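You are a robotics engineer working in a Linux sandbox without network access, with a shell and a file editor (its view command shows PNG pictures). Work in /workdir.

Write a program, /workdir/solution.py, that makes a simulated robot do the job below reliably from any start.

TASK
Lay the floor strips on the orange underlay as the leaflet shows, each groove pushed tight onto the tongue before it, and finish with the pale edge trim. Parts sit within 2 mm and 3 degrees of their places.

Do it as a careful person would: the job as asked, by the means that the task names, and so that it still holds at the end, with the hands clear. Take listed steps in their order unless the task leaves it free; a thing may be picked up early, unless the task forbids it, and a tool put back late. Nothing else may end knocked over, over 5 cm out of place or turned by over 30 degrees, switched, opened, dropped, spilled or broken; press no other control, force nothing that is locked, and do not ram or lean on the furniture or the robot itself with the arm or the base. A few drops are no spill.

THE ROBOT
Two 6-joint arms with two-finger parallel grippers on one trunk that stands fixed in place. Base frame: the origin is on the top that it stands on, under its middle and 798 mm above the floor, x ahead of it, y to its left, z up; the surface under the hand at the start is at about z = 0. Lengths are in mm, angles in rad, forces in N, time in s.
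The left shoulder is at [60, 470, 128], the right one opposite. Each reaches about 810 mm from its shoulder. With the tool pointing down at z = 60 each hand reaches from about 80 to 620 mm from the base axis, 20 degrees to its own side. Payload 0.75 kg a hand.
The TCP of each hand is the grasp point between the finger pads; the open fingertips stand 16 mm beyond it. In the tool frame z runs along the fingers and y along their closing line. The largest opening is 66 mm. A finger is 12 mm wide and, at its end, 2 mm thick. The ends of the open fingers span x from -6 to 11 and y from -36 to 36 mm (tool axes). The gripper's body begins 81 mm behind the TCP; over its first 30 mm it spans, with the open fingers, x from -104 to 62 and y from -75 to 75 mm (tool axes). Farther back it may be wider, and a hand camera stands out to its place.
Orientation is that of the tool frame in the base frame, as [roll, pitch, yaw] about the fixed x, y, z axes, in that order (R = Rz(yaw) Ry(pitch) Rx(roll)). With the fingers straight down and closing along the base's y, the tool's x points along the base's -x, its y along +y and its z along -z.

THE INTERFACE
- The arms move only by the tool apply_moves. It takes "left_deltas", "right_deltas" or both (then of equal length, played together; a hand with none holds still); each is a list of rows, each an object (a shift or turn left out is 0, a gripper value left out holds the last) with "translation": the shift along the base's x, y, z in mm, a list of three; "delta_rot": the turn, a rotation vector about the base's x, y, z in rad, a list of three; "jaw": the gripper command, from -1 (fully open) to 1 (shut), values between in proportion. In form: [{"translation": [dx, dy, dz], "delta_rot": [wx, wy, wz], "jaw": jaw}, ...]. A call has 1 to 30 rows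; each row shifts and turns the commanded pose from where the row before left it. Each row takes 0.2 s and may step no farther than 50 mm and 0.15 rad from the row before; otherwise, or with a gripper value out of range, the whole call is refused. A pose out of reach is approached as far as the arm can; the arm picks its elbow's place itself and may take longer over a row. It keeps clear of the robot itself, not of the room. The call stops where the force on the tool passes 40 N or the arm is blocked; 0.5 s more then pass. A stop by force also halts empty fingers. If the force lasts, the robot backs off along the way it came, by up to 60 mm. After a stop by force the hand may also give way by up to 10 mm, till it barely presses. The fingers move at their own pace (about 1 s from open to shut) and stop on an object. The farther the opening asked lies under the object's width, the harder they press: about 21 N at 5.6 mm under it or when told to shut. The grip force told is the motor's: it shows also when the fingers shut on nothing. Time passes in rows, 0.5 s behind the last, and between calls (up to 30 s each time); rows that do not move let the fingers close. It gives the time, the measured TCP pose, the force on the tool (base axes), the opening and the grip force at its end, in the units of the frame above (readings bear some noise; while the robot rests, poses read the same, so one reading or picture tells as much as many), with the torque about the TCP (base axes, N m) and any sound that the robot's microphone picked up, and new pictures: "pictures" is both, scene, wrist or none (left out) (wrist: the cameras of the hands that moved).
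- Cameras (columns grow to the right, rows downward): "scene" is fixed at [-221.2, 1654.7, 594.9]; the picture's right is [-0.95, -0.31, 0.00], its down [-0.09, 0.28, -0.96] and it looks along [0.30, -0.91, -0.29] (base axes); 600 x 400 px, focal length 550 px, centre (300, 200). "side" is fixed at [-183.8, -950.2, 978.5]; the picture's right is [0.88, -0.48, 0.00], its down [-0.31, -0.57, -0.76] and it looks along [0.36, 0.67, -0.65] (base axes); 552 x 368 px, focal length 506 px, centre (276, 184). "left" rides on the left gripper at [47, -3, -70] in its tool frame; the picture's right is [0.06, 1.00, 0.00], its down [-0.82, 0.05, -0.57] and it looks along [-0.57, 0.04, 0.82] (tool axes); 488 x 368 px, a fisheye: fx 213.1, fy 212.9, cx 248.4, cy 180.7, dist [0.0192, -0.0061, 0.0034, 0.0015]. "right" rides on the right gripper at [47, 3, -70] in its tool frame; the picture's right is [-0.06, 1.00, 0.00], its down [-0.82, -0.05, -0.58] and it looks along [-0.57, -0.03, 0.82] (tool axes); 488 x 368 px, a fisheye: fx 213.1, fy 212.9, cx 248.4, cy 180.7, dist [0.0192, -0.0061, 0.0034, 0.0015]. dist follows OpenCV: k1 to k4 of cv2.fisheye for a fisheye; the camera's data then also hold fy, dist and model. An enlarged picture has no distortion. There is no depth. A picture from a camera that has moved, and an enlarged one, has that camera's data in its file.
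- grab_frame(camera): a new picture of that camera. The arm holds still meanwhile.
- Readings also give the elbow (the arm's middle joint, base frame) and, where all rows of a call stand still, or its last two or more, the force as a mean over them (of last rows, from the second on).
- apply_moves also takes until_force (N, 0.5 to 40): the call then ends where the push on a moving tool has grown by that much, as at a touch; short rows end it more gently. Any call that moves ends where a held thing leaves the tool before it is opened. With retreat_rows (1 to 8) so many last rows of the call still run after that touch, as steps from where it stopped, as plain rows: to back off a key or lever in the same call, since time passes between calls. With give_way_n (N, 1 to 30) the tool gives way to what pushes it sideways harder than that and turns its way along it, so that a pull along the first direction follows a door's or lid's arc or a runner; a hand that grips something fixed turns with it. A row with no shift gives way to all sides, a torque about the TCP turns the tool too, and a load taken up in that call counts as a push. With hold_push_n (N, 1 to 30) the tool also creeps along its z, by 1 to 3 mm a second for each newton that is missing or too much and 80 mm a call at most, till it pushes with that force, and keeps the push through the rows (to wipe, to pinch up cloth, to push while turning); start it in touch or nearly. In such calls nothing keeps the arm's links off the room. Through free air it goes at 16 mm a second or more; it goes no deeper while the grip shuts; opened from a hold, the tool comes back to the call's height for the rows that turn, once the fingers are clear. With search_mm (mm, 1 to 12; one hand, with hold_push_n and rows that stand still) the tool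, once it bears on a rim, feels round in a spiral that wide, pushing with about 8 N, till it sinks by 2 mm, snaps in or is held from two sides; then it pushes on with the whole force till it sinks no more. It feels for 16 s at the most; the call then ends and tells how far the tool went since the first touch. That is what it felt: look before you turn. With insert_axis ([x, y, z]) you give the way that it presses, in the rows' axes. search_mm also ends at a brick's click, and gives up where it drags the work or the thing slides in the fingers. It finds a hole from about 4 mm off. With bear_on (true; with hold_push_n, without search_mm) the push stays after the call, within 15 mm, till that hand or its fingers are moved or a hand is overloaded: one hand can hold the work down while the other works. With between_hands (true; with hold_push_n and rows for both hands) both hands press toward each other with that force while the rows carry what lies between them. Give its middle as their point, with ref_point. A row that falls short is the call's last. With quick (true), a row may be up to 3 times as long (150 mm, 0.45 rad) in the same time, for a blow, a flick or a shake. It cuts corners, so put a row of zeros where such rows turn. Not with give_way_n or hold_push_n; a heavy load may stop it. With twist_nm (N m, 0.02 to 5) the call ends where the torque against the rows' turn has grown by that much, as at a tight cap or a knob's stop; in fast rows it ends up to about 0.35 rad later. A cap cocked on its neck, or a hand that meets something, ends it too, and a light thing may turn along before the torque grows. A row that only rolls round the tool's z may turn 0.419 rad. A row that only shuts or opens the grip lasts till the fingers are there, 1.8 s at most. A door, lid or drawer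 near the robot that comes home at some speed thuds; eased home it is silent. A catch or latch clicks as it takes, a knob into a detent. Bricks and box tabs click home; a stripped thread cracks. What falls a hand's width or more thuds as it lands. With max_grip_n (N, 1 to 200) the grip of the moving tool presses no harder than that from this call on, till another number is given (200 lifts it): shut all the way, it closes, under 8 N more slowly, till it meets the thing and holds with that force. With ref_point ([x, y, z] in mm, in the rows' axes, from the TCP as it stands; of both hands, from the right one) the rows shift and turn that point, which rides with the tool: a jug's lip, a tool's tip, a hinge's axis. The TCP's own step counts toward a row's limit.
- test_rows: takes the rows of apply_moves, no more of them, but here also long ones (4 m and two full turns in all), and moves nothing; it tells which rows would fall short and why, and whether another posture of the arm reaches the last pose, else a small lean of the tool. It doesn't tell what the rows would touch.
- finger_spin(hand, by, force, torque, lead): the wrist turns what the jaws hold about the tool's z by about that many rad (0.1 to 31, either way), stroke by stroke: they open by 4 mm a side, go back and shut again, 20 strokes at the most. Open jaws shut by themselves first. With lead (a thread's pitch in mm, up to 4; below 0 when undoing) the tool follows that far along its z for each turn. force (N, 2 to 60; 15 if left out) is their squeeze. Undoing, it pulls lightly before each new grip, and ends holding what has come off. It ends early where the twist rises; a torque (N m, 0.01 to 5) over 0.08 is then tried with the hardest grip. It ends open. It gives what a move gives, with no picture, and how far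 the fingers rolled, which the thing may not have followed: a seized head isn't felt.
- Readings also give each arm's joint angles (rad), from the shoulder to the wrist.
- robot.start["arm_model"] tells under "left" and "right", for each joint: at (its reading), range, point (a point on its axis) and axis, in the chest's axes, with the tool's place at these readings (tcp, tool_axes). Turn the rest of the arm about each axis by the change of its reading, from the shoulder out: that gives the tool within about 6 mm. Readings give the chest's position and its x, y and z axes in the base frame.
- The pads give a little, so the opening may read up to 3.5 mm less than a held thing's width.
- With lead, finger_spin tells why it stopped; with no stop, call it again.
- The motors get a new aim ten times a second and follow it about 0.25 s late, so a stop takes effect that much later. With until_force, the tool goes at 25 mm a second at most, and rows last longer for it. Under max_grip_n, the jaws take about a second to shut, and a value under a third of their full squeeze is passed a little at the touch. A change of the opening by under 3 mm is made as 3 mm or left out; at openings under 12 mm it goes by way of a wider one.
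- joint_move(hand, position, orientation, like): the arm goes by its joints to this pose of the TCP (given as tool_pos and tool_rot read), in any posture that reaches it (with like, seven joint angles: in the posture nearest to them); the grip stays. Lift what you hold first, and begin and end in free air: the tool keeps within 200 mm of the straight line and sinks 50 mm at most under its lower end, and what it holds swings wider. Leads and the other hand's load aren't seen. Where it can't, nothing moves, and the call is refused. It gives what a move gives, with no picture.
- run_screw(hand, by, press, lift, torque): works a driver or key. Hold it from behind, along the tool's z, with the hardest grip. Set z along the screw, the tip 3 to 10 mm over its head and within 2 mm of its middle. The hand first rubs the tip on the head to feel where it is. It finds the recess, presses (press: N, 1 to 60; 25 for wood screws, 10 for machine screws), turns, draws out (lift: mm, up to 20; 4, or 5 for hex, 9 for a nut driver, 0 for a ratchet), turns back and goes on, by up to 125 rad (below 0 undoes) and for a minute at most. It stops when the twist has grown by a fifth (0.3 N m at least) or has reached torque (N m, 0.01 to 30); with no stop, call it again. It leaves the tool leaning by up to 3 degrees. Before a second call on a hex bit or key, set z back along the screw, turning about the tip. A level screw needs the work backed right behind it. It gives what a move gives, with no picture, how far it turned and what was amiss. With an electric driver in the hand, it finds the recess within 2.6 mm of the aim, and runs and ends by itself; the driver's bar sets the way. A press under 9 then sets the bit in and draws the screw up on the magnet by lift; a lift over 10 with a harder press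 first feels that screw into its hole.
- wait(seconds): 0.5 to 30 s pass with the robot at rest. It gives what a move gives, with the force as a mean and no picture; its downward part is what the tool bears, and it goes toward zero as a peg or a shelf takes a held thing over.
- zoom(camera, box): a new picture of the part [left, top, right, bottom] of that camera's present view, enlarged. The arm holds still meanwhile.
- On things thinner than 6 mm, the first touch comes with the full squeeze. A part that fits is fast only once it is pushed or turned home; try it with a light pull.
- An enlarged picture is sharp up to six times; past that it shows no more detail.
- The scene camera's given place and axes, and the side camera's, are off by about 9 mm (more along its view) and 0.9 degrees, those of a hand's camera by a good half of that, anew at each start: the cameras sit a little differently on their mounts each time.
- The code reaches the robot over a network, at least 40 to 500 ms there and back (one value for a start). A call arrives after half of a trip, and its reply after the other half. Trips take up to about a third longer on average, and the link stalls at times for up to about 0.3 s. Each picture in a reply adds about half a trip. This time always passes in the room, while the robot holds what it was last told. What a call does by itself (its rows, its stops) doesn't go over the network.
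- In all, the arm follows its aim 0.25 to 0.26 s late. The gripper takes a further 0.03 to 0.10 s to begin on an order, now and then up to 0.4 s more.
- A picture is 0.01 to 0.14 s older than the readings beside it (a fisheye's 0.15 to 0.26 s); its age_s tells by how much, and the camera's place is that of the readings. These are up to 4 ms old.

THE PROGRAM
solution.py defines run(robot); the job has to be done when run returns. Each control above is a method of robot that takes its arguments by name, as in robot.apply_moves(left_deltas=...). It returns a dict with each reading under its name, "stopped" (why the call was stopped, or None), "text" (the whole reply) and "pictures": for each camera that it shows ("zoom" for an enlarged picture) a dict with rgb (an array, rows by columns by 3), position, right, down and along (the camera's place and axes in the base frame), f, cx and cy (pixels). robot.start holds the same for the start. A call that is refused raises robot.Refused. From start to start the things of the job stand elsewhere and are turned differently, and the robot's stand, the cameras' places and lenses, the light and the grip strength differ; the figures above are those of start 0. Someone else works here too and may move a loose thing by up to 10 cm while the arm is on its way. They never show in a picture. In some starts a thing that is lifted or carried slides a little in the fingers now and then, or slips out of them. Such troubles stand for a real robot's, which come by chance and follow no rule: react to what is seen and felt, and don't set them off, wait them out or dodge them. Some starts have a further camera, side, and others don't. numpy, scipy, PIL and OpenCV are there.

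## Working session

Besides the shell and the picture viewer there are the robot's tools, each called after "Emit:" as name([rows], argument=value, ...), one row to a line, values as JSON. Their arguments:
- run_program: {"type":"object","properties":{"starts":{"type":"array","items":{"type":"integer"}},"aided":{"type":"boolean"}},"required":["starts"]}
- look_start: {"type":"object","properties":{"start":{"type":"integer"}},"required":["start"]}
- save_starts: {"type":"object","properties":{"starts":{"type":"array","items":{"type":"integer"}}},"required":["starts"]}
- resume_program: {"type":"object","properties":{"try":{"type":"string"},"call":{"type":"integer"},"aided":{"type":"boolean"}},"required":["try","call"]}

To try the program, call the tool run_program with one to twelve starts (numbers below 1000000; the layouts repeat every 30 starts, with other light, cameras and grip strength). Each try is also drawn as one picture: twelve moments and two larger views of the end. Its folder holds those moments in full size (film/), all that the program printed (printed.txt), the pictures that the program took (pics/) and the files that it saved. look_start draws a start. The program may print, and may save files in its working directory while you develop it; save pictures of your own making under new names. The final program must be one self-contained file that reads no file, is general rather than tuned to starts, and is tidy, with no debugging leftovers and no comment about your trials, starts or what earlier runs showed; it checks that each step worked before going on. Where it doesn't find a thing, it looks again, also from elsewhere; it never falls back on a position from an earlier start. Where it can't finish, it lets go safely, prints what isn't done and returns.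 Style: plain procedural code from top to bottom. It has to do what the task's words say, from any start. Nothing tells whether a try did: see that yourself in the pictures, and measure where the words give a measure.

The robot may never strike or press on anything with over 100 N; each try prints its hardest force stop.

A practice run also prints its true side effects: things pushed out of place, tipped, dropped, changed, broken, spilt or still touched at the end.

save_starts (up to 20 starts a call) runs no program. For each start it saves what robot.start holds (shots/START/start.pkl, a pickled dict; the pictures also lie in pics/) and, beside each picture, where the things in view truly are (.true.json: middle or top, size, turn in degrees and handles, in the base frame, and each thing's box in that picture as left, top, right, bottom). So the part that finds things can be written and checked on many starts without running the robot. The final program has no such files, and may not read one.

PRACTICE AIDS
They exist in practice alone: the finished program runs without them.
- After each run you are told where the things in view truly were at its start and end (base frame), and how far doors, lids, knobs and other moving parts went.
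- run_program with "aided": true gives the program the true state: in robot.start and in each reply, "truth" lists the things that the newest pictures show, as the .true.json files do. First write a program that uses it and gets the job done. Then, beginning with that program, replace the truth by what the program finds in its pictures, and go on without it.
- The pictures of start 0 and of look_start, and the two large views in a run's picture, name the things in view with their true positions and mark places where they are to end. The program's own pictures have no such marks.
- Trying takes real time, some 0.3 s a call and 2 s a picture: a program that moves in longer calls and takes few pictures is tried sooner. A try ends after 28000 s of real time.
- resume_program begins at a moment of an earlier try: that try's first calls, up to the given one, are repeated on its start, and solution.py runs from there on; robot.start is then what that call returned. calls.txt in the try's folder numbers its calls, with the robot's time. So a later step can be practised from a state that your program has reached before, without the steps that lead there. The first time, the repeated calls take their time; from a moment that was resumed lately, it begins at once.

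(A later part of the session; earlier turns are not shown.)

View /workdir/v1.png

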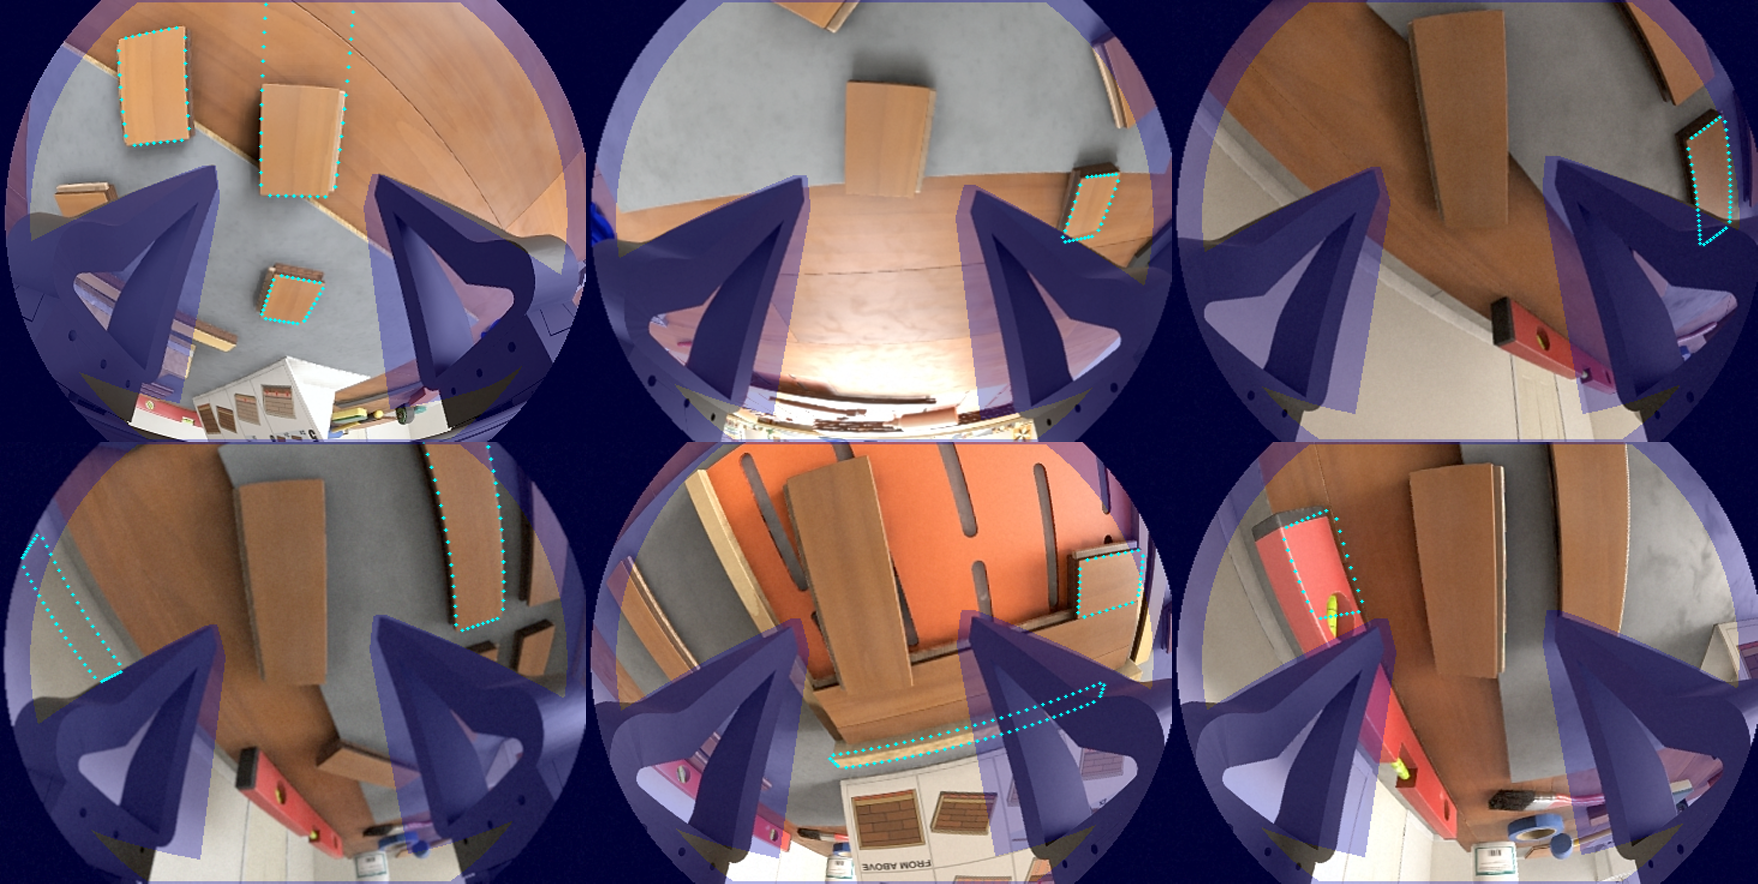

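```bash
cd /workdir && ls -la . src dev && wc -l src/*.py dev/*.py && cat src/a_head.py src/b_move.py
```

```text
.:
total 5408
drwxr-xr-x  8 agent agent    4096 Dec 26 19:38 .
drwxr-xr-x 22 root  root     4096 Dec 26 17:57 ..
drwxr-xr-x  2 agent agent    4096 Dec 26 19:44 dev
drwxr-xr-x  2 agent agent    4096 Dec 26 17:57 pics
drwxr-xr-x 42 agent agent    4096 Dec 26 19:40 runs
drwxr-xr-x 32 agent agent    4096 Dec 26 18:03 shots
-rw-r--r--  1 agent agent   58334 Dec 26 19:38 solution.py
drwxr-xr-x  2 agent agent    4096 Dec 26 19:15 src
drwxr-xr-x  3 agent agent    4096 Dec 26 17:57 start0
-rw-r--r--  1 agent agent 2131275 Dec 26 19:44 v1.png
-rw-r--r--  1 agent agent 3308653 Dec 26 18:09 v2.png

dev:
total 216
drwxr-xr-x 2 agent agent  4096 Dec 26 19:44 .
drwxr-xr-x 8 agent agent  4096 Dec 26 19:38 ..
-rw-r--r-- 1 agent agent   447 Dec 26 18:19 an1.py
-rw-r--r-- 1 agent agent   761 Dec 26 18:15 an2.py
-rw-r--r-- 1 agent agent  1941 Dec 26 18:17 an3.py
-rw-r--r-- 1 agent agent  1431 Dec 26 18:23 an4.py
-rw-r--r-- 1 agent agent   553 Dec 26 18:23 an5.py
-rw-r--r-- 1 agent agent  1210 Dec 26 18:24 an6.py
-rw-r--r-- 1 agent agent  9102 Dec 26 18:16 ba.pkl
-rw-r--r-- 1 agent agent  6694 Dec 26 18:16 ba.py
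-rwxr-xr-x 1 agent agent   139 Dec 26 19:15 build.sh
-rw-r--r-- 1 agent agent  8222 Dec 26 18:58 cal.pkl
-rw-r--r-- 1 agent agent   457 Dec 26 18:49 data.py
-rw-r--r-- 1 agent agent  1159 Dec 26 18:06 e1.py
-rw-r--r-- 1 agent agent  1013 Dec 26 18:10 e2.py
-rw-r--r-- 1 agent agent   702 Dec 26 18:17 e3.py
-rw-r--r-- 1 agent agent  1410 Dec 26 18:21 e4.py
-rw-r--r-- 1 agent agent  2453 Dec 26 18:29 e5.py
-rw-r--r-- 1 agent agent  2431 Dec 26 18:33 e6.py
-rw-r--r-- 1 agent agent  1463 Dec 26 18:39 e7.py
-rw-r--r-- 1 agent agent  2292 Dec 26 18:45 e8.py
-rw-r--r-- 1 agent agent  2185 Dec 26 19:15 hook_aid.py
-rw-r--r-- 1 agent agent  1563 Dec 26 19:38 hook_data.py
-rw-r--r-- 1 agent agent  3976 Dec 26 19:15 hook_log.py
-rw-r--r-- 1 agent agent  1251 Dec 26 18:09 kin_test.py
-rw-r--r-- 1 agent agent  1084 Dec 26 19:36 lg.py
-rw-r--r-- 1 agent agent  8396 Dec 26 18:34 lib0.py
-rw-r--r-- 1 agent agent   788 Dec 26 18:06 sheet.py
-rw-r--r-- 1 agent agent 28018 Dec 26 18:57 t1.pkl
-rw-r--r-- 1 agent agent  1638 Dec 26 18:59 t1.py
-rw-r--r-- 1 agent agent   692 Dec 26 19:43 t10.py
-rw-r--r-- 1 agent agent   705 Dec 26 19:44 t11.py
-rw-r--r-- 1 agent agent  1377 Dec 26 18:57 t2.py
-rw-r--r-- 1 agent agent  1746 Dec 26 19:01 t3.py
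-rw-r--r-- 1 agent agent   637 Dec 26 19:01 t4.py
-rw-r--r-- 1 agent agent  1110 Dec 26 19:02 t5.py
-rw-r--r-- 1 agent agent   945 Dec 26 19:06 t6.py
-rw-r--r-- 1 agent agent  1639 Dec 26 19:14 t7.py
-rw-r--r-- 1 agent agent   353 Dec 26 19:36 t8.py
-rw-r--r-- 1 agent agent   419 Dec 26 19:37 t9.py
-rw-r--r-- 1 agent agent   216 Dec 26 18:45 truth.py

src:
total 72
drwxr-xr-x 2 agent agent 4096 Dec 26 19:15 .
drwxr-xr-x 8 agent agent 4096 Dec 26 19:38 ..
-rw-r--r-- 1 agent agent 4242 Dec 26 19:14 a_head.py
-rw-r--r-- 1 agent agent 6782 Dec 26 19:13 b_move.py
-rw-r--r-- 1 agent agent 6592 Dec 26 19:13 c_view.py
-rw-r--r-- 1 agent agent 6242 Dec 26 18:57 d_bay.py
-rw-r--r-- 1 agent agent 4140 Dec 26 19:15 e_part.py
-rw-r--r-- 1 agent agent 8153 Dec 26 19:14 f_plan.py
-rw-r--r-- 1 agent agent 6856 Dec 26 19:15 g_look.py
-rw-r--r-- 1 agent agent 7603 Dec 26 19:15 h_work.py
   118 src/a_head.py
   156 src/b_move.py
   123 src/c_view.py
   116 src/d_bay.py
    81 src/e_part.py
   152 src/f_plan.py
   129 src/g_look.py
   148 src/h_work.py
    10 dev/an1.py
    14 dev/an2.py
    35 dev/an3.py
    24 dev/an4.py
     8 dev/an5.py
    18 dev/an6.py
   114 dev/ba.py
     8 dev/data.py
    30 dev/e1.py
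    22 dev/e2.py
    17 dev/e3.py
    25 dev/e4.py
    52 dev/e5.py
    58 dev/e6.py
    33 dev/e7.py
    38 dev/e8.py
    26 dev/hook_aid.py
    24 dev/hook_data.py
    66 dev/hook_log.py
    26 dev/kin_test.py
    17 dev/lg.py
   145 dev/lib0.py
    19 dev/sheet.py
    29 dev/t1.py
    13 dev/t10.py
    11 dev/t11.py
    27 dev/t2.py
    29 dev/t3.py
     9 dev/t4.py
    20 dev/t5.py
    21 dev/t6.py
    25 dev/t7.py
     5 dev/t8.py
     9 dev/t9.py
     6 dev/truth.py
  2056 total
"""Lays the strip floor in the sample bay, row by row, and finishes it with the edge trim.

Poses are 4x4 matrices in the base frame (mm).  The frame of the bay lies on the underlay, with x
along the rows and y toward the back wall.  The frame of a part lies in the middle of its top face,
with x along its length and y toward its groove, so a laid part is turned just as the bay is.
"""
import cv2
import numpy as np
from scipy import ndimage
from scipy.optimize import least_squares
from scipy.spatial.transform import Rotation

# The parts and the bay.
LENGTH = {"long": 140.0, "short": 70.0, "trim": 280.0}
WIDTH = {"long": 45.0, "short": 45.0, "trim": 28.0}
TONGUE = {"long": 5.0, "short": 5.0, "trim": 0.0}
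THICK = 15.0
ROWS = [["long", "long"], ["short", "long", "short"], ["long", "long"], ["short", "long", "short"], ["trim"]]
BOARD_Z, UNDERLAY_Z = 9.0, 32.0
BAY_X, BAY_Y, RAIL_X, RAIL_Z, WALL_Y, WALL_Z, STARTER_Y = 156.0, 132.5, 141.0, 9.0, 118.0, 30.0, 92.0
SLOT_PITCH, SLOT_HALF = 56.0, 4.0
SLOTS = [[(-123.5, -25.0), (-6.0, 85.5)], [(-123.5, -80.0), (-61.5, 40.0)]]

# The robot.
HANDS = ("right", "left")
SIDE = {"right": -1, "left": 1}
UPPER_ARM, FOREARM, HAND_LENGTH, FINGER_TIP = np.array([59.5, 0.0, 300.0]), 300.0, 199.75, 16.0
TAPER = 0.39        # the slope of a finger's back
MAX_REACH = 588.0
JOINT_LOW = np.array([-2.4, -1.4, 0.2, -1.4, 0.3, -2.85])
JOINT_HIGH = np.array([2.4, 1.4, 2.55, 1.4, 2.05, 2.85])

# The way of working.
CLEAR_Z = 98.0      # the height of the TCP on its way
SET_BACK = 18.0     # how far before its place a part is set down, to leave room for the finger
WORK_X = 590.0      # the far end of the work area
TRUNK = 75.0        # the room left round the robot's own axis


# ---------------------------------------------------------------- poses

def shift(x=0.0, y=0.0, z=0.0):
    pose = np.eye(4)
    pose[:3, 3] = x, y, z
    return pose


def turn(x=0.0, y=0.0, z=0.0):
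    pose = np.eye(4)
    pose[:3, :3] = cv2.Rodrigues(np.array([x, y, z], float))[0]
    return pose


def nudge(six):
    """The pose of three shifts and a rotation vector."""
    return shift(*six[:3]) @ turn(*six[3:])


def difference(start, end):
    """The three shifts and the rotation vector that lead from start to end, in the axes of start."""
    step = np.linalg.inv(start) @ end
    return np.r_[step[:3, 3], Rotation.from_matrix(step[:3, :3]).as_rotvec()]


def carry(pose, points):
    return np.asarray(points, float) @ pose[:3, :3].T + pose[:3, 3]


def heading(pose):
    return np.arctan2(pose[1, 0], pose[0, 0])


def level(pose, z):
    """The pose laid flat at the height z."""
    return shift(pose[0, 3], pose[1, 3], z) @ turn(z=heading(pose))


def box(x, y, z):
    """The eight corners of a box that is given by its three ranges."""
    return np.array([[a, b, c] for a in x for b in y for c in z], float)


DOWN = turn(y=np.pi)


# ---------------------------------------------------------------- kinematics

def shoulder(hand):
    return np.array([60.0, 470.0 * SIDE[hand], 128.0])


def forward(hand, q):
    upper = shift(*shoulder(hand)) @ turn(z=q[0]) @ turn(y=q[1])
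    wrist = upper @ shift(*UPPER_ARM) @ turn(y=q[2]) @ shift(z=FOREARM)
    return wrist @ turn(z=q[3]) @ turn(y=q[4]) @ turn(z=q[5]) @ shift(z=HAND_LENGTH)


def wrist_reach(hand, pose):
    return pose[:3, 3] - HAND_LENGTH * pose[:3, 2] - shoulder(hand)


def inverse(hand, pose):
    wrist = wrist_reach(hand, pose)
    upper, crank = np.linalg.norm(UPPER_ARM), np.arctan2(UPPER_ARM[0], UPPER_ARM[2])
    bend = np.arccos(np.clip((wrist @ wrist - upper ** 2 - FOREARM ** 2) / (2 * upper * FOREARM), -1, 1))
    swing = np.arctan2(wrist[1], wrist[0])
    lift = np.arctan2(np.hypot(*wrist[:2]), wrist[2]) - np.arctan2(FOREARM * np.sin(bend), upper + FOREARM * np.cos(bend))
    rest = (turn(z=swing) @ turn(y=lift + bend)).T[:3, :3] @ pose[:3, :3]
    return np.array([swing, lift - crank, bend + crank, np.arctan2(rest[1, 2], rest[0, 2]),
                     np.arccos(np.clip(rest[2, 2], -1, 1)), np.arctan2(rest[2, 1], -rest[2, 0])])


def read_pose(reply, hand):
    pose = shift(*reply[hand + "_tool_pos"])
    pose[:3, :3] = Rotation.from_euler("xyz", reply[hand + "_tool_rot"]).as_matrix()
    return pose


# ---------------------------------------------------------------- moving the arms

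def joints(job, hand):
    """The true joint angles."""
    return inverse(hand, read_pose(job["reply"], hand)) + job["arms"][hand]["offsets"]


def tool(job, hand):
    """The true pose of the TCP."""
    return forward(hand, joints(job, hand))


def opening(job, hand):
    return job["reply"][hand + "_opening"]


def reachable(hand, pose):
    if np.linalg.norm(wrist_reach(hand, pose)) > MAX_REACH:
        return False
    q = inverse(hand, pose)
    return bool(((q > JOINT_LOW) & (q < JOINT_HIGH)).all())


def drawn_in(hand, pose):
    """The pose, shifted toward the shoulder if it lies too far from it."""
    x, y, z = wrist_reach(hand, pose)
    excess = max(1 - np.sqrt((MAX_REACH + 4) ** 2 - z ** 2) / np.hypot(x, y), 0)
    return shift(-excess * x, -excess * y) @ pose


def raised(pose, z=CLEAR_Z):
    """The pose, lifted to the height z if it is lower."""
    return shift(z=max(z - pose[2, 3], 0)) @ pose


def path(hand, start, goal, step):
    """Poses from start to goal, step mm apart.  The hand turns about the vertical, so what it holds stays level."""
    change = inverse(hand, goal) - inverse(hand, start)
    spin = heading(goal) - heading(start)
    spin += 2 * np.pi * round((change[0] - change[5] - spin) / (2 * np.pi))
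    lean = difference(turn(z=spin) @ start, goal)[3:]
    way = goal[:3, 3] - start[:3, 3]
    count = int(max(np.linalg.norm(way) / step, np.hypot(spin, np.linalg.norm(lean)) / 0.13)) + 1
    return [drawn_in(hand, shift(*start[:3, 3] + share * way) @ turn(z=share * spin) @ shift(*-start[:3, 3]) @ start @ turn(*share * lean))
            for share in np.linspace(0, 1, count + 1)[1:]]


def slack(q):
    """How far each joint sags from its command, and how far friction lets it trail on either side of that."""
    upper, fore = turn(y=q[1])[:3, :3], turn(y=q[1] + q[2])[:3, :3]
    wrist = fore @ turn(z=q[3])[:3, :3]
    fingers = (wrist @ turn(y=q[4])[:3, :3])[:, 2]
    lever = (1.8 * (upper @ UPPER_ARM)[0] + FOREARM * fore[0, 2] + 60 * fingers[0]) / 600
    moment = np.cross(fingers, [0, 0, -1])
    sag = np.array([0, 3 + 19 * lever, 3, 9 * moment @ fore[:, 2], 3 + 6 * moment @ wrist[:, 1], 0])
    return sag / 1000, np.array([3.5, 10 + 10.5 * abs(lever), 10, 3, 5, 4.5]) / 1000


def play(job, hand, rows):
    """Plays rows; tells whether they all ran.  After a stop the commanded pose is no longer known exactly."""
    for first in range(0, len(rows), 30):
        job["reply"] = job["robot"].apply_moves(**{hand + "_deltas": rows[first:first + 30]})
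        if job["reply"]["stopped"] or "out of reach" in job["reply"]["text"]:
            job["arms"][hand].update(command=read_pose(job["reply"], hand), goal=tool(job, hand), known=False)
            return False
    return True


def jaw_for(width):
    return float(np.clip(1 - width / 33.0, -1, 1))


def set_jaws(job, hand, width):
    play(job, hand, [{"jaw": jaw_for(width)}])


def swing(job, hand, goal):
    """Goes through free air by the joints, which also makes the commanded pose known."""
    arm = job["arms"][hand]
    command = forward(hand, inverse(hand, goal) - arm["offsets"])
    job["reply"] = job["robot"].joint_move(hand=hand, position=command[:3, 3].tolist(), like=job["reply"][hand + "_joint angles"],
                                           orientation=Rotation.from_matrix(command[:3, :3]).as_euler("xyz").tolist())
    arm.update(command=command, goal=goal, known=True)


def move(job, hand, goal, step=35.0, touching=False, width=None):
    """Goes straight to a true pose, leading each joint by what its sag and friction take; tells whether the move ran.

    A move that may touch something goes on from the last goal; a free one corrects and learns from what is read.
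    """
    arm = job["arms"][hand]
    start = arm["goal"] if touching else tool(job, hand)
    poses = path(hand, start, goal, step)
    rows, before = [], inverse(hand, start)
    for pose in poses:
        q = inverse(hand, pose)
        way = np.clip((q - before) * len(poses) / 0.002, -1, 1)
        sag, friction = slack(q)
        lead = way * friction - sag + arm["lead"][0] * (1 - way) / 2 + arm["lead"][1] * (1 + way) / 2
        command = forward(hand, q + lead - arm["offsets"])
        translation = command[:3, 3] - arm["command"][:3, 3]
        rotation = Rotation.from_matrix(command[:3, :3] @ arm["command"][:3, :3].T).as_rotvec()
        count = int(max(np.linalg.norm(translation) / 49.5, np.linalg.norm(rotation) / 0.149)) + 1
        rows += [{"translation": (translation / count).tolist(), "delta_rot": (rotation / count).tolist()} for _ in range(count)]
        arm["command"], before = command, q
    if width is not None:
        rows[0]["jaw"] = jaw_for(width)
        rows += [{}] * int(max(abs(width - opening(job, hand)) / 13 - len(rows), 0))
    arm["goal"] = poses[-1]
    if not play(job, hand, rows + [{}] * (not touching)):
        return False
    if arm["known"] and not touching:
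        miss = np.clip(before - joints(job, hand), -0.006, 0.006)
        arm["lead"] = np.clip(arm["lead"] + 0.4 * miss * np.array([way == -1, way == 1]), -0.015, 0.015)
    return True


def shove(job, hand, direction, free, limit, lag=4.0):
    """Moves along a direction, past the first free mm in short steps, till the hand trails by lag; tells whether it was held up."""
    start = job["arms"][hand]["goal"]
    trailing = (start - tool(job, hand))[:3, 3] @ direction
    for distance in np.arange(free, limit + lag, 2.5):
        goal = shift(*direction * distance) @ start
        if not move(job, hand, goal, 6, touching=True):
            return False
        if (goal - tool(job, hand))[:3, 3] @ direction > lag + np.clip(trailing, 0, 2):
            return True
    return False


def rise(job, hand):
    return tool(job, hand)[2, 3] > CLEAR_Z - 12 or move(job, hand, raised(tool(job, hand)), 20)


def park(job, hand):
    """Takes a hand up and out to its own side."""
    rise(job, hand)
    swing(job, hand, shift(270, 400 * SIDE[hand], 220) @ DOWN)
    job["arms"][hand]["parked"] = True


def travel(job, hand, goal, width=None):
    """Goes up, over and down to a pose, with the other hand out of the way; tells whether it got there."""
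    for other in HANDS:
        if other != hand and not job["arms"][other]["parked"]:
            park(job, other)
    job["arms"][hand]["parked"] = False
    if not rise(job, hand):
        return False
    if not job["arms"][hand]["known"]:
        swing(job, hand, drawn_in(hand, raised(tool(job, hand), CLEAR_Z + 20)))
    if goal[2, 3] < CLEAR_Z - 12:
        return move(job, hand, raised(goal), width=width) and move(job, hand, goal, 20)
    return move(job, hand, goal, width=width)
```

```bash
cd /workdir && cat src/c_view.py src/d_bay.py src/e_part.py
```

```text
# ---------------------------------------------------------------- pictures

def project(view, points):
    """The pixels at which a view shows points of the base frame."""
    lens = view["picture"]
    x, y, z = np.moveaxis((np.asarray(points, float) - view["camera"][:3, 3]) @ view["camera"][:3, :3], -1, 0)
    if lens.get("model") == "fisheye":
        radius = np.maximum(np.hypot(x, y), 1e-9)
        angle = np.minimum(np.arctan2(radius, z), 1.6)
        scale = angle * np.polyval([*lens["dist"][::-1], 1.0], angle ** 2) / radius
    else:
        scale = 1 / np.maximum(z, 1e-3)
    return np.stack([lens["cx"] - 0.5 + lens["f"] * x * scale,
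                     lens["cy"] - 0.5 + lens.get("fy", lens["f"]) * y * scale], -1)


def sample(image, pixels):
    grid = pixels.reshape(len(pixels), -1, 2).astype(np.float32)
    return cv2.remap(image, grid, None, cv2.INTER_LINEAR).reshape(pixels.shape[:-1] + image.shape[2:])


def hide(view, corners):
    """Marks what lies behind a convex body as not to be used."""
    share = np.linspace(0, 1, 9)[:, None, None, None]
    outline = project(view, corners[:, None] * share + corners[None] * (1 - share)).reshape(-1, 2)
    cv2.fillConvexPoly(view["clear"], cv2.convexHull(np.clip(outline, -4000, 4000).astype(np.int32)), 0)


def make_view(arm, picture, reading, opening):
    """A picture of a hand's camera, with the true place of that camera and a mask of the pixels that show the room."""
    told = shift(*picture["position"])
    told[:3, :3] = Rotation.from_matrix(np.c_[picture["right"], picture["down"], picture["along"]]).as_matrix()
    q = inverse(arm["hand"], reading)
    tool = forward(arm["hand"], q + arm["offsets"])
    mount = np.linalg.inv(reading) @ told
    view = {"picture": picture, "q": q, "mount": mount, "tool": tool, "camera": tool @ arm["mount_error"] @ mount,
            "image": cv2.GaussianBlur(picture["rgb"].astype(np.float32), (0, 0), 0.7)}
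    rows, columns = np.indices(picture["rgb"].shape[:2])
    inside = np.ones(rows.shape, bool)
    if picture.get("model") == "fisheye":
        inside = np.hypot(columns - picture["cx"], rows - picture["cy"]) < 1.05 * picture["f"]
    view["clear"] = np.pad(inside[2:-2, 2:-2], 2).astype(np.uint8)
    for side in (-1, 1):
        inner = side * (opening / 2 - 1.5)
        tip = box((-8, 8), (inner, inner + side * 5), (FINGER_TIP + 2,))
        root = box((-30, 18), (inner, inner + side * 45), (-58,))
        hide(view, carry(tool, np.r_[tip, root]))
    return view


# ---------------------------------------------------------------- fitting models to edges

ORANGE, BRIGHT, FACE = (1.2, -1.5, 0.0), (0.58, 0.58, 0.58), (0.0, 0.0, 0.0)


def edge(start, end, outward, colour, spacing=10.0):
    """Sites along an edge of a model: place, half step along it, outward direction, and the colour that falls off outward.

    With the colour FACE a change of any kind counts.
    """
    start, end = np.array(start, float), np.array(end, float)
    count = max(1, int(round(np.linalg.norm(end - start) / spacing)))
    step = (end - start) / count
    return [np.r_[start + step * (k + 0.5), step / 2, outward, colour] for k in range(count)]


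def find_edges(view, pose, sites, reach):
    """Looks across each site, as far as reach (mm), for its edge.  Gives what was seen, and the pixel, normal and strength."""
    points = carry(pose, sites[:, :3])
    pixels = project(view, points)
    along = project(view, points + sites[:, 3:6] @ pose[:3, :3].T) - pixels
    outward = project(view, points + sites[:, 6:9] @ pose[:3, :3].T) - pixels
    normal = along[:, ::-1] * [-1, 1] / np.maximum(np.linalg.norm(along, axis=1, keepdims=True), 1e-9)
    scale = (normal * outward).sum(1)
    normal *= np.sign(scale)[:, None]
    span = np.clip(np.abs(scale) * reach, 2.0, 40.0)
    steps = np.linspace(-1, 1, 41) * (span[:, None] + 1.5)
    lines = pixels[:, None] + np.linspace(-0.8, 0.8, 5)[:, None] * along[:, None]
    probes = lines[:, :, None] + steps[:, None, :, None] * normal[:, None, None]
    seen = sample(view["clear"], probes[:, :, 17:24]).all((1, 2)) & (np.abs(scale) > 0.25)
    colours = sample(view["image"], probes).mean(1)
    usable = sample(view["clear"], probes).all(1)
    brightness = colours.mean((1, 2))[:, None] + 12
    fall = -np.gradient(colours, axis=1) / (brightness * (steps[:, 1:2] - steps[:, :1]))[..., None]
    strength = np.einsum("nmc,nc->nm", fall, sites[:, 9:12])
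    face = ~sites[:, 9:12].any(1)
    change = np.linalg.norm(fall - 0.6 * fall.mean(2, keepdims=True), axis=2) * 2
    strength[face] = change[face]
    peaks = (strength == ndimage.maximum_filter1d(strength, 3, axis=1)) & ndimage.minimum_filter1d(usable, 3, axis=1)
    peaks[:, [0, -1]] = False
    worth = np.sqrt(np.maximum(strength * peaks, 0)) * np.exp(-0.5 * (steps / span[:, None]) ** 2)
    best = np.clip(worth.argmax(1), 1, 39)
    each = np.arange(len(sites))
    before, top, after = (strength[each, best + k] for k in (-1, 0, 1))
    between = np.clip(0.5 * (before - after) / np.minimum(before - 2 * top + after, -1e-9), -0.5, 0.5)
    offset = steps[each, best] + between * (steps[:, 1] - steps[:, 0])
    return seen, pixels + normal * offset[:, None], normal, np.where(seen & peaks[each, best], top, 0)


def fit(view, pose, sites, reaches, freedom):
    """Moves a model till its edges lie on those of the view; freedom is how far each of its six ways may be off.

    Gives the pose and, for each site, whether it was in view and whether it lies on an edge.
    """
    start = pose
    for reach in reaches:
        seen, found, normal, strength = find_edges(view, pose, sites, reach)
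        trust = np.clip(strength / 0.03 - 0.3, 0, 1)
        for _ in range(4):
            points = carry(pose, sites[:, :3])
            pixels = project(view, points)
            miss = ((pixels - found) * normal).sum(1)
            slope = np.stack([((project(view, points + 0.1 * axis) - pixels) * normal).sum(1) / 0.1 for axis in pose[:3, :3].T], 1)
            slack = np.maximum(0.3 * reach * np.linalg.norm(slope, axis=1), 0.5)
            weight = trust / (1 + (miss / slack) ** 2) ** 2 / slack ** 2
            jacobian = np.c_[slope, np.cross(sites[:, :3], slope)]
            stiffness = 1 / np.square(freedom)
            step = np.linalg.solve(jacobian.T @ (jacobian * weight[:, None]) + np.diag(stiffness),
                                   jacobian.T @ (weight * miss) + stiffness * difference(start, pose))
            pose = pose @ nudge(-step)
    return pose, seen, seen & (trust > 0.2) & (np.abs(miss) < 1.5 * slack)


# ---------------------------------------------------------------- the bay

def bay_sites(view, bay, front):
    """The edges of the bay that a view can show while the underlay is bare up to y = front."""
    eye = carry(np.linalg.inv(bay), view["camera"][:3, 3])
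    front = front - 4 - THICK * max(eye[1] - front, 0) / max(eye[2] - THICK, 20)
    sites = edge((-135, -BAY_Y, 0), (135, -BAY_Y, 0), (0, -1, 0), ORANGE)
    for column in range(-2, 3):
        x = column * SLOT_PITCH
        for near, far in SLOTS[column % 2]:
            for side in (-1, 1):
                sites += edge((x + side * SLOT_HALF, near + 5, 0), (x + side * SLOT_HALF, far - 5, 0), (-side, 0, 0), ORANGE, 14)
            sites += edge((x - 1, near, 0), (x + 1, near, 0), (0, 1, 0), ORANGE)
            sites += edge((x - 1, far, 0), (x + 1, far, 0), (0, -1, 0), ORANGE)
    for side in (-1, 1):
        z = RAIL_Z if side * eye[0] > RAIL_X else 0
        sites += edge((side * RAIL_X, -128, z), (side * RAIL_X, 80, z), (side, 0, 0), ORANGE)
    sites = [site for site in sites if site[1] < front]
    for side in (-1, 1):
        if side * eye[0] < BAY_X:
            sites += edge((side * BAY_X, -128, RAIL_Z), (side * BAY_X, 90, RAIL_Z), (side, 0, 0), BRIGHT)
    if eye[1] < BAY_Y:
        sites += edge((-150, BAY_Y, WALL_Z), (150, BAY_Y, WALL_Z), (0, 1, 0), BRIGHT)
    return np.array(sites)


def fit_bay(view, bay, front, reaches=(5, 3, 2), freedom=(10, 10, 10, 0.05, 0.05, 0.05)):
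    """The pose of the bay near a guess, the share of its edges in view that were found, and their number."""
    pose, seen, found = fit(view, bay, bay_sites(view, bay, front), reaches, freedom)
    return pose, found.sum() / max(seen.sum(), 30), found.sum()


def ground_grid(middle, half, z, step):
    """The points of a level square; its rows run along y and its columns along x."""
    x, y = np.meshgrid(*(np.arange(-half, half + step / 2, step) + m for m in middle[:2]))
    return np.stack([x, y, np.full(x.shape, float(z))], -1)


def orangeness(view, points):
    """How orange the view is at the points, and which of them it shows."""
    pixels = project(view, points)
    red, green, _ = np.moveaxis(sample(view["image"], pixels), -1, 0) + 8
    return (red - green) / (red + green), sample(view["clear"], pixels) > 0


def is_orange(points, front):
    """Which points of the bay's frame lie on bare underlay."""
    x, y = points[..., 0], points[..., 1]
    bare = (np.abs(x) < RAIL_X) & (y > -BAY_Y) & (y < front)
    for column in range(-2, 3):
        for near, far in SLOTS[column % 2]:
            bare &= (np.abs(x - column * SLOT_PITCH) > SLOT_HALF) | (y < near) | (y > far)
    return bare


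def detail(values, known, step):
    """Keeps the changes over about a centimetre in a map with gaps."""
    known = known.astype(np.float32)
    fine, coarse = (cv2.GaussianBlur(values.astype(np.float32) * known, (0, 0), size / step)
                    / (cv2.GaussianBlur(known, (0, 0), size / step) + 1e-3) for size in (3.0, 16.0))
    return (fine - coarse) * known


def bay_likeness(view, bay, front):
    """How well the orange in a view agrees with the bare underlay of a bay at this pose, from -1 to 1."""
    grid = ground_grid((0, 0), BAY_X, 0, 2.0)[12:-12]
    orange, known = orangeness(view, carry(bay, grid))
    seen, expected = detail(orange, known, 2.0), detail(is_orange(grid, front), known, 2.0)
    return (seen * expected).sum() / (np.linalg.norm(seen) * np.linalg.norm(expected) + 1e-9)


def search_bay(view, middle, front):
    """Finds the bay anywhere in a view by the pattern of its bare underlay.  Gives what fit_bay gives."""
    step, half = 3.0, 180.0
    grid = ground_grid(middle, 360.0, UNDERLAY_Z, step)
    seen = detail(*orangeness(view, grid), step)
    guesses = []
    for angle in np.arange(0, 2 * np.pi, np.radians(4)):
        points = carry(turn(z=-angle), ground_grid((0, 0), half, 0, step))
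        known = (np.abs(points[..., 0]) < BAY_X) & (np.abs(points[..., 1]) < BAY_Y + 12)
        score = cv2.matchTemplate(seen, detail(is_orange(points, front), known, step), cv2.TM_CCORR)
        for row, column in np.argwhere(score == ndimage.maximum_filter(score, 9)):
            guesses.append((score[row, column], shift(*grid[row + int(half / step), column + int(half / step)]) @ turn(z=angle)))
    tried = []
    for _, guess in sorted(guesses, key=lambda entry: -entry[0])[:150]:
        if len(tried) < 12 and all(np.linalg.norm(difference(other, guess) * [1, 1, 1, 100, 100, 100]) > 18 for other in tried):
            tried.append(guess)
    best = best_bay(view, tried, front)[0]
    return best_bay(view, [best @ way @ shift(y=y) for way in (np.eye(4), shift(y=front - BAY_Y) @ turn(z=np.pi))
                           for y in (0, -10, 10, -22, 22)], front)


def best_bay(view, guesses, front):
    """Fits the bay from each rough guess and keeps the likeliest fit."""
    fits = [fit_bay(view, guess, front, (12, 9, 6, 4, 3, 2), (25, 25, 15, 0.08, 0.08, 0.1)) for guess in guesses]
    return max(fits, key=lambda result: bay_likeness(view, result[0], front) * result[2] ** 0.25)


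def calibrate(arms, sightings, bay):
    """Finds the joint offsets and camera mounts with which all sightings show the bay at one place; gives that place."""
    corners = box((-100, 100), (-100, 100), (0,))
    spread = np.tile(np.r_[[0.03] * 6, [3.5] * 3, [0.008] * 3], 2)

    def misses(values):
        place = level(bay, UNDERLAY_Z) @ nudge([*values[24:26], 0, 0, 0, values[26]])
        errors = dict(zip(HANDS, (values[:24] * spread).reshape(2, 12)))
        seen = [forward(hand, view["q"] + errors[hand][:6]) @ nudge(errors[hand][6:]) @ view["mount"]
                @ np.linalg.inv(view["camera"]) @ pose for hand, view, pose in sightings]
        return np.r_[np.ravel([carry(pose, corners) - carry(place, corners) for pose in seen]), values[:24]]

    values = least_squares(misses, np.zeros(27), loss="soft_l1", f_scale=1.5, ftol=1e-4, x_scale="jac").x
    for hand, errors in zip(HANDS, (values[:24] * spread).reshape(2, 12)):
        arms[hand]["offsets"], arms[hand]["mount_error"] = errors[:6], nudge(errors[6:])
    return level(bay, UNDERLAY_Z) @ nudge([*values[24:26], 0, 0, 0, values[26]])


# ---------------------------------------------------------------- the parts

def part_box(kind, margin=0.0):
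    half = LENGTH[kind] / 2 + margin
    return box((-half, half), (-WIDTH[kind] / 2 - TONGUE[kind] - margin, WIDTH[kind] / 2 + margin), (-THICK, 0))


def part_sites(kind):
    """The four edges of a part's top face."""
    x, y = LENGTH[kind] / 2, WIDTH[kind] / 2
    sites = []
    for side in (-1, 1):
        sites += edge((3 - x, side * y, 0), (x - 3, side * y, 0), (0, side, 0), FACE, 8)
        sites += edge((side * x, 3 - y, 0), (side * x, y - 3, 0), (side, 0, 0), FACE, 5)
    return np.array(sites)


def fit_part(view, kind, pose, reaches=(5, 3.5, 2.5, 1.5), freedom=(8, 8, 4, 0.08, 0.08, 0.15)):
    """The pose of a part near a guess, and how well the view bears it out, from 0 to 1."""
    sites = part_sites(kind)
    pose, seen, found = fit(view, pose, sites, reaches, freedom)
    sides = [sites[:, 6 + axis] == side for axis in (0, 1) for side in (-1, 1)]
    shares = [found[side].sum() / seen[side].sum() for side in sides if seen[side].sum() >= 3]
    if len(shares) < 3:
        return pose, 0.0
    return pose, (min(shares) + np.mean(shares)) / 2 * (0.35 + 0.1 * len(shares) + 0.25 * seen.mean())


def search_parts(view, middle, half, z):
    """Looks for even, wood-coloured rectangles of the parts' sizes about the height z.  Gives (score, kind, pose), best first."""
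    step, rim = 1.25, 7.0
    grid = ground_grid(middle, half, z, step)
    pixels = project(view, grid)
    plan = cv2.GaussianBlur(np.log(sample(view["image"], pixels) + 12), (0, 0), 0.8)
    slopes = np.array(np.gradient(plan, axis=(0, 1)))
    change = np.sqrt(np.square(slopes - 0.6 * slopes.mean(3, keepdims=True)).sum((0, 3)))
    wood = (plan[..., 0] - plan[..., 2] > 0.1) & (sample(view["clear"], pixels) > 0)
    guesses = []
    for limit in np.geomspace(0.05, 0.006, 8):
        even = cv2.morphologyEx(((change < limit) & wood).astype(np.uint8), cv2.MORPH_OPEN, np.ones((3, 3)))
        for outline in cv2.findContours(even, cv2.RETR_LIST, cv2.CHAIN_APPROX_SIMPLE)[0]:
            (column, row), sides, angle = cv2.minAreaRect(outline)
            length, width = max(sides) * step + rim, min(sides) * step + rim
            if length < 52 or cv2.contourArea(outline) < 0.72 * sides[0] * sides[1]:
                continue
            pose = shift(*grid[0, 0] + [column * step, row * step, 0]) @ turn(z=np.radians(angle + 90 * (sides[0] < sides[1])))
            for kind in LENGTH:
                spare = LENGTH[kind] - length
                if abs(width - WIDTH[kind]) < 9 and -14 < spare < 0.55 * LENGTH[kind]:
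                    for x in [0] * (spare < 22) + [-spare / 2, spare / 2] * (spare > 10):
                        if not any(kind == other and np.linalg.norm(difference(known, pose @ shift(x))[:2]) < 3 for other, known in guesses):
                            guesses.append((kind, pose @ shift(x)))
    fits = [(*fit_part(view, kind, pose), kind) for kind, pose in guesses]
    return best_apart([(score, kind, pose) for pose, score, kind in fits if score > 0.45])


def overlap(kind, pose, other_kind, other):
    """Whether two parts would lie partly in the same place."""
    core = np.linspace((10 - LENGTH[kind] / 2, 0, 0), (LENGTH[kind] / 2 - 10, 0, 0), 12)
    x, y, _ = np.abs(carry(np.linalg.inv(other) @ pose, core)).T
    return ((x < LENGTH[other_kind] / 2) & (y < WIDTH[other_kind] / 2 + 6)).any()


def best_apart(found):
    kept = []
    for entry in sorted(found, key=lambda entry: -entry[0]):
        if not any(overlap(*entry[1:], *other[1:]) for other in kept):
            kept.append(entry)
    return kept


def is_wood(view, kind, pose):
    """Whether the top of a part has the colour of wood, rather than of red paint or grey board."""
    pixels = project(view, carry(pose, ground_grid((0, 0), 9, 0, 3) * (LENGTH[kind] / 30, 1, 1)))
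    shown = sample(view["clear"], pixels) > 0
    if not shown.any():
        return False
    red, green, blue = np.median(np.log(sample(view["image"], pixels)[shown] + 12), axis=0)
    return green - blue > max(0.35 * (red - green), 0.05)
```

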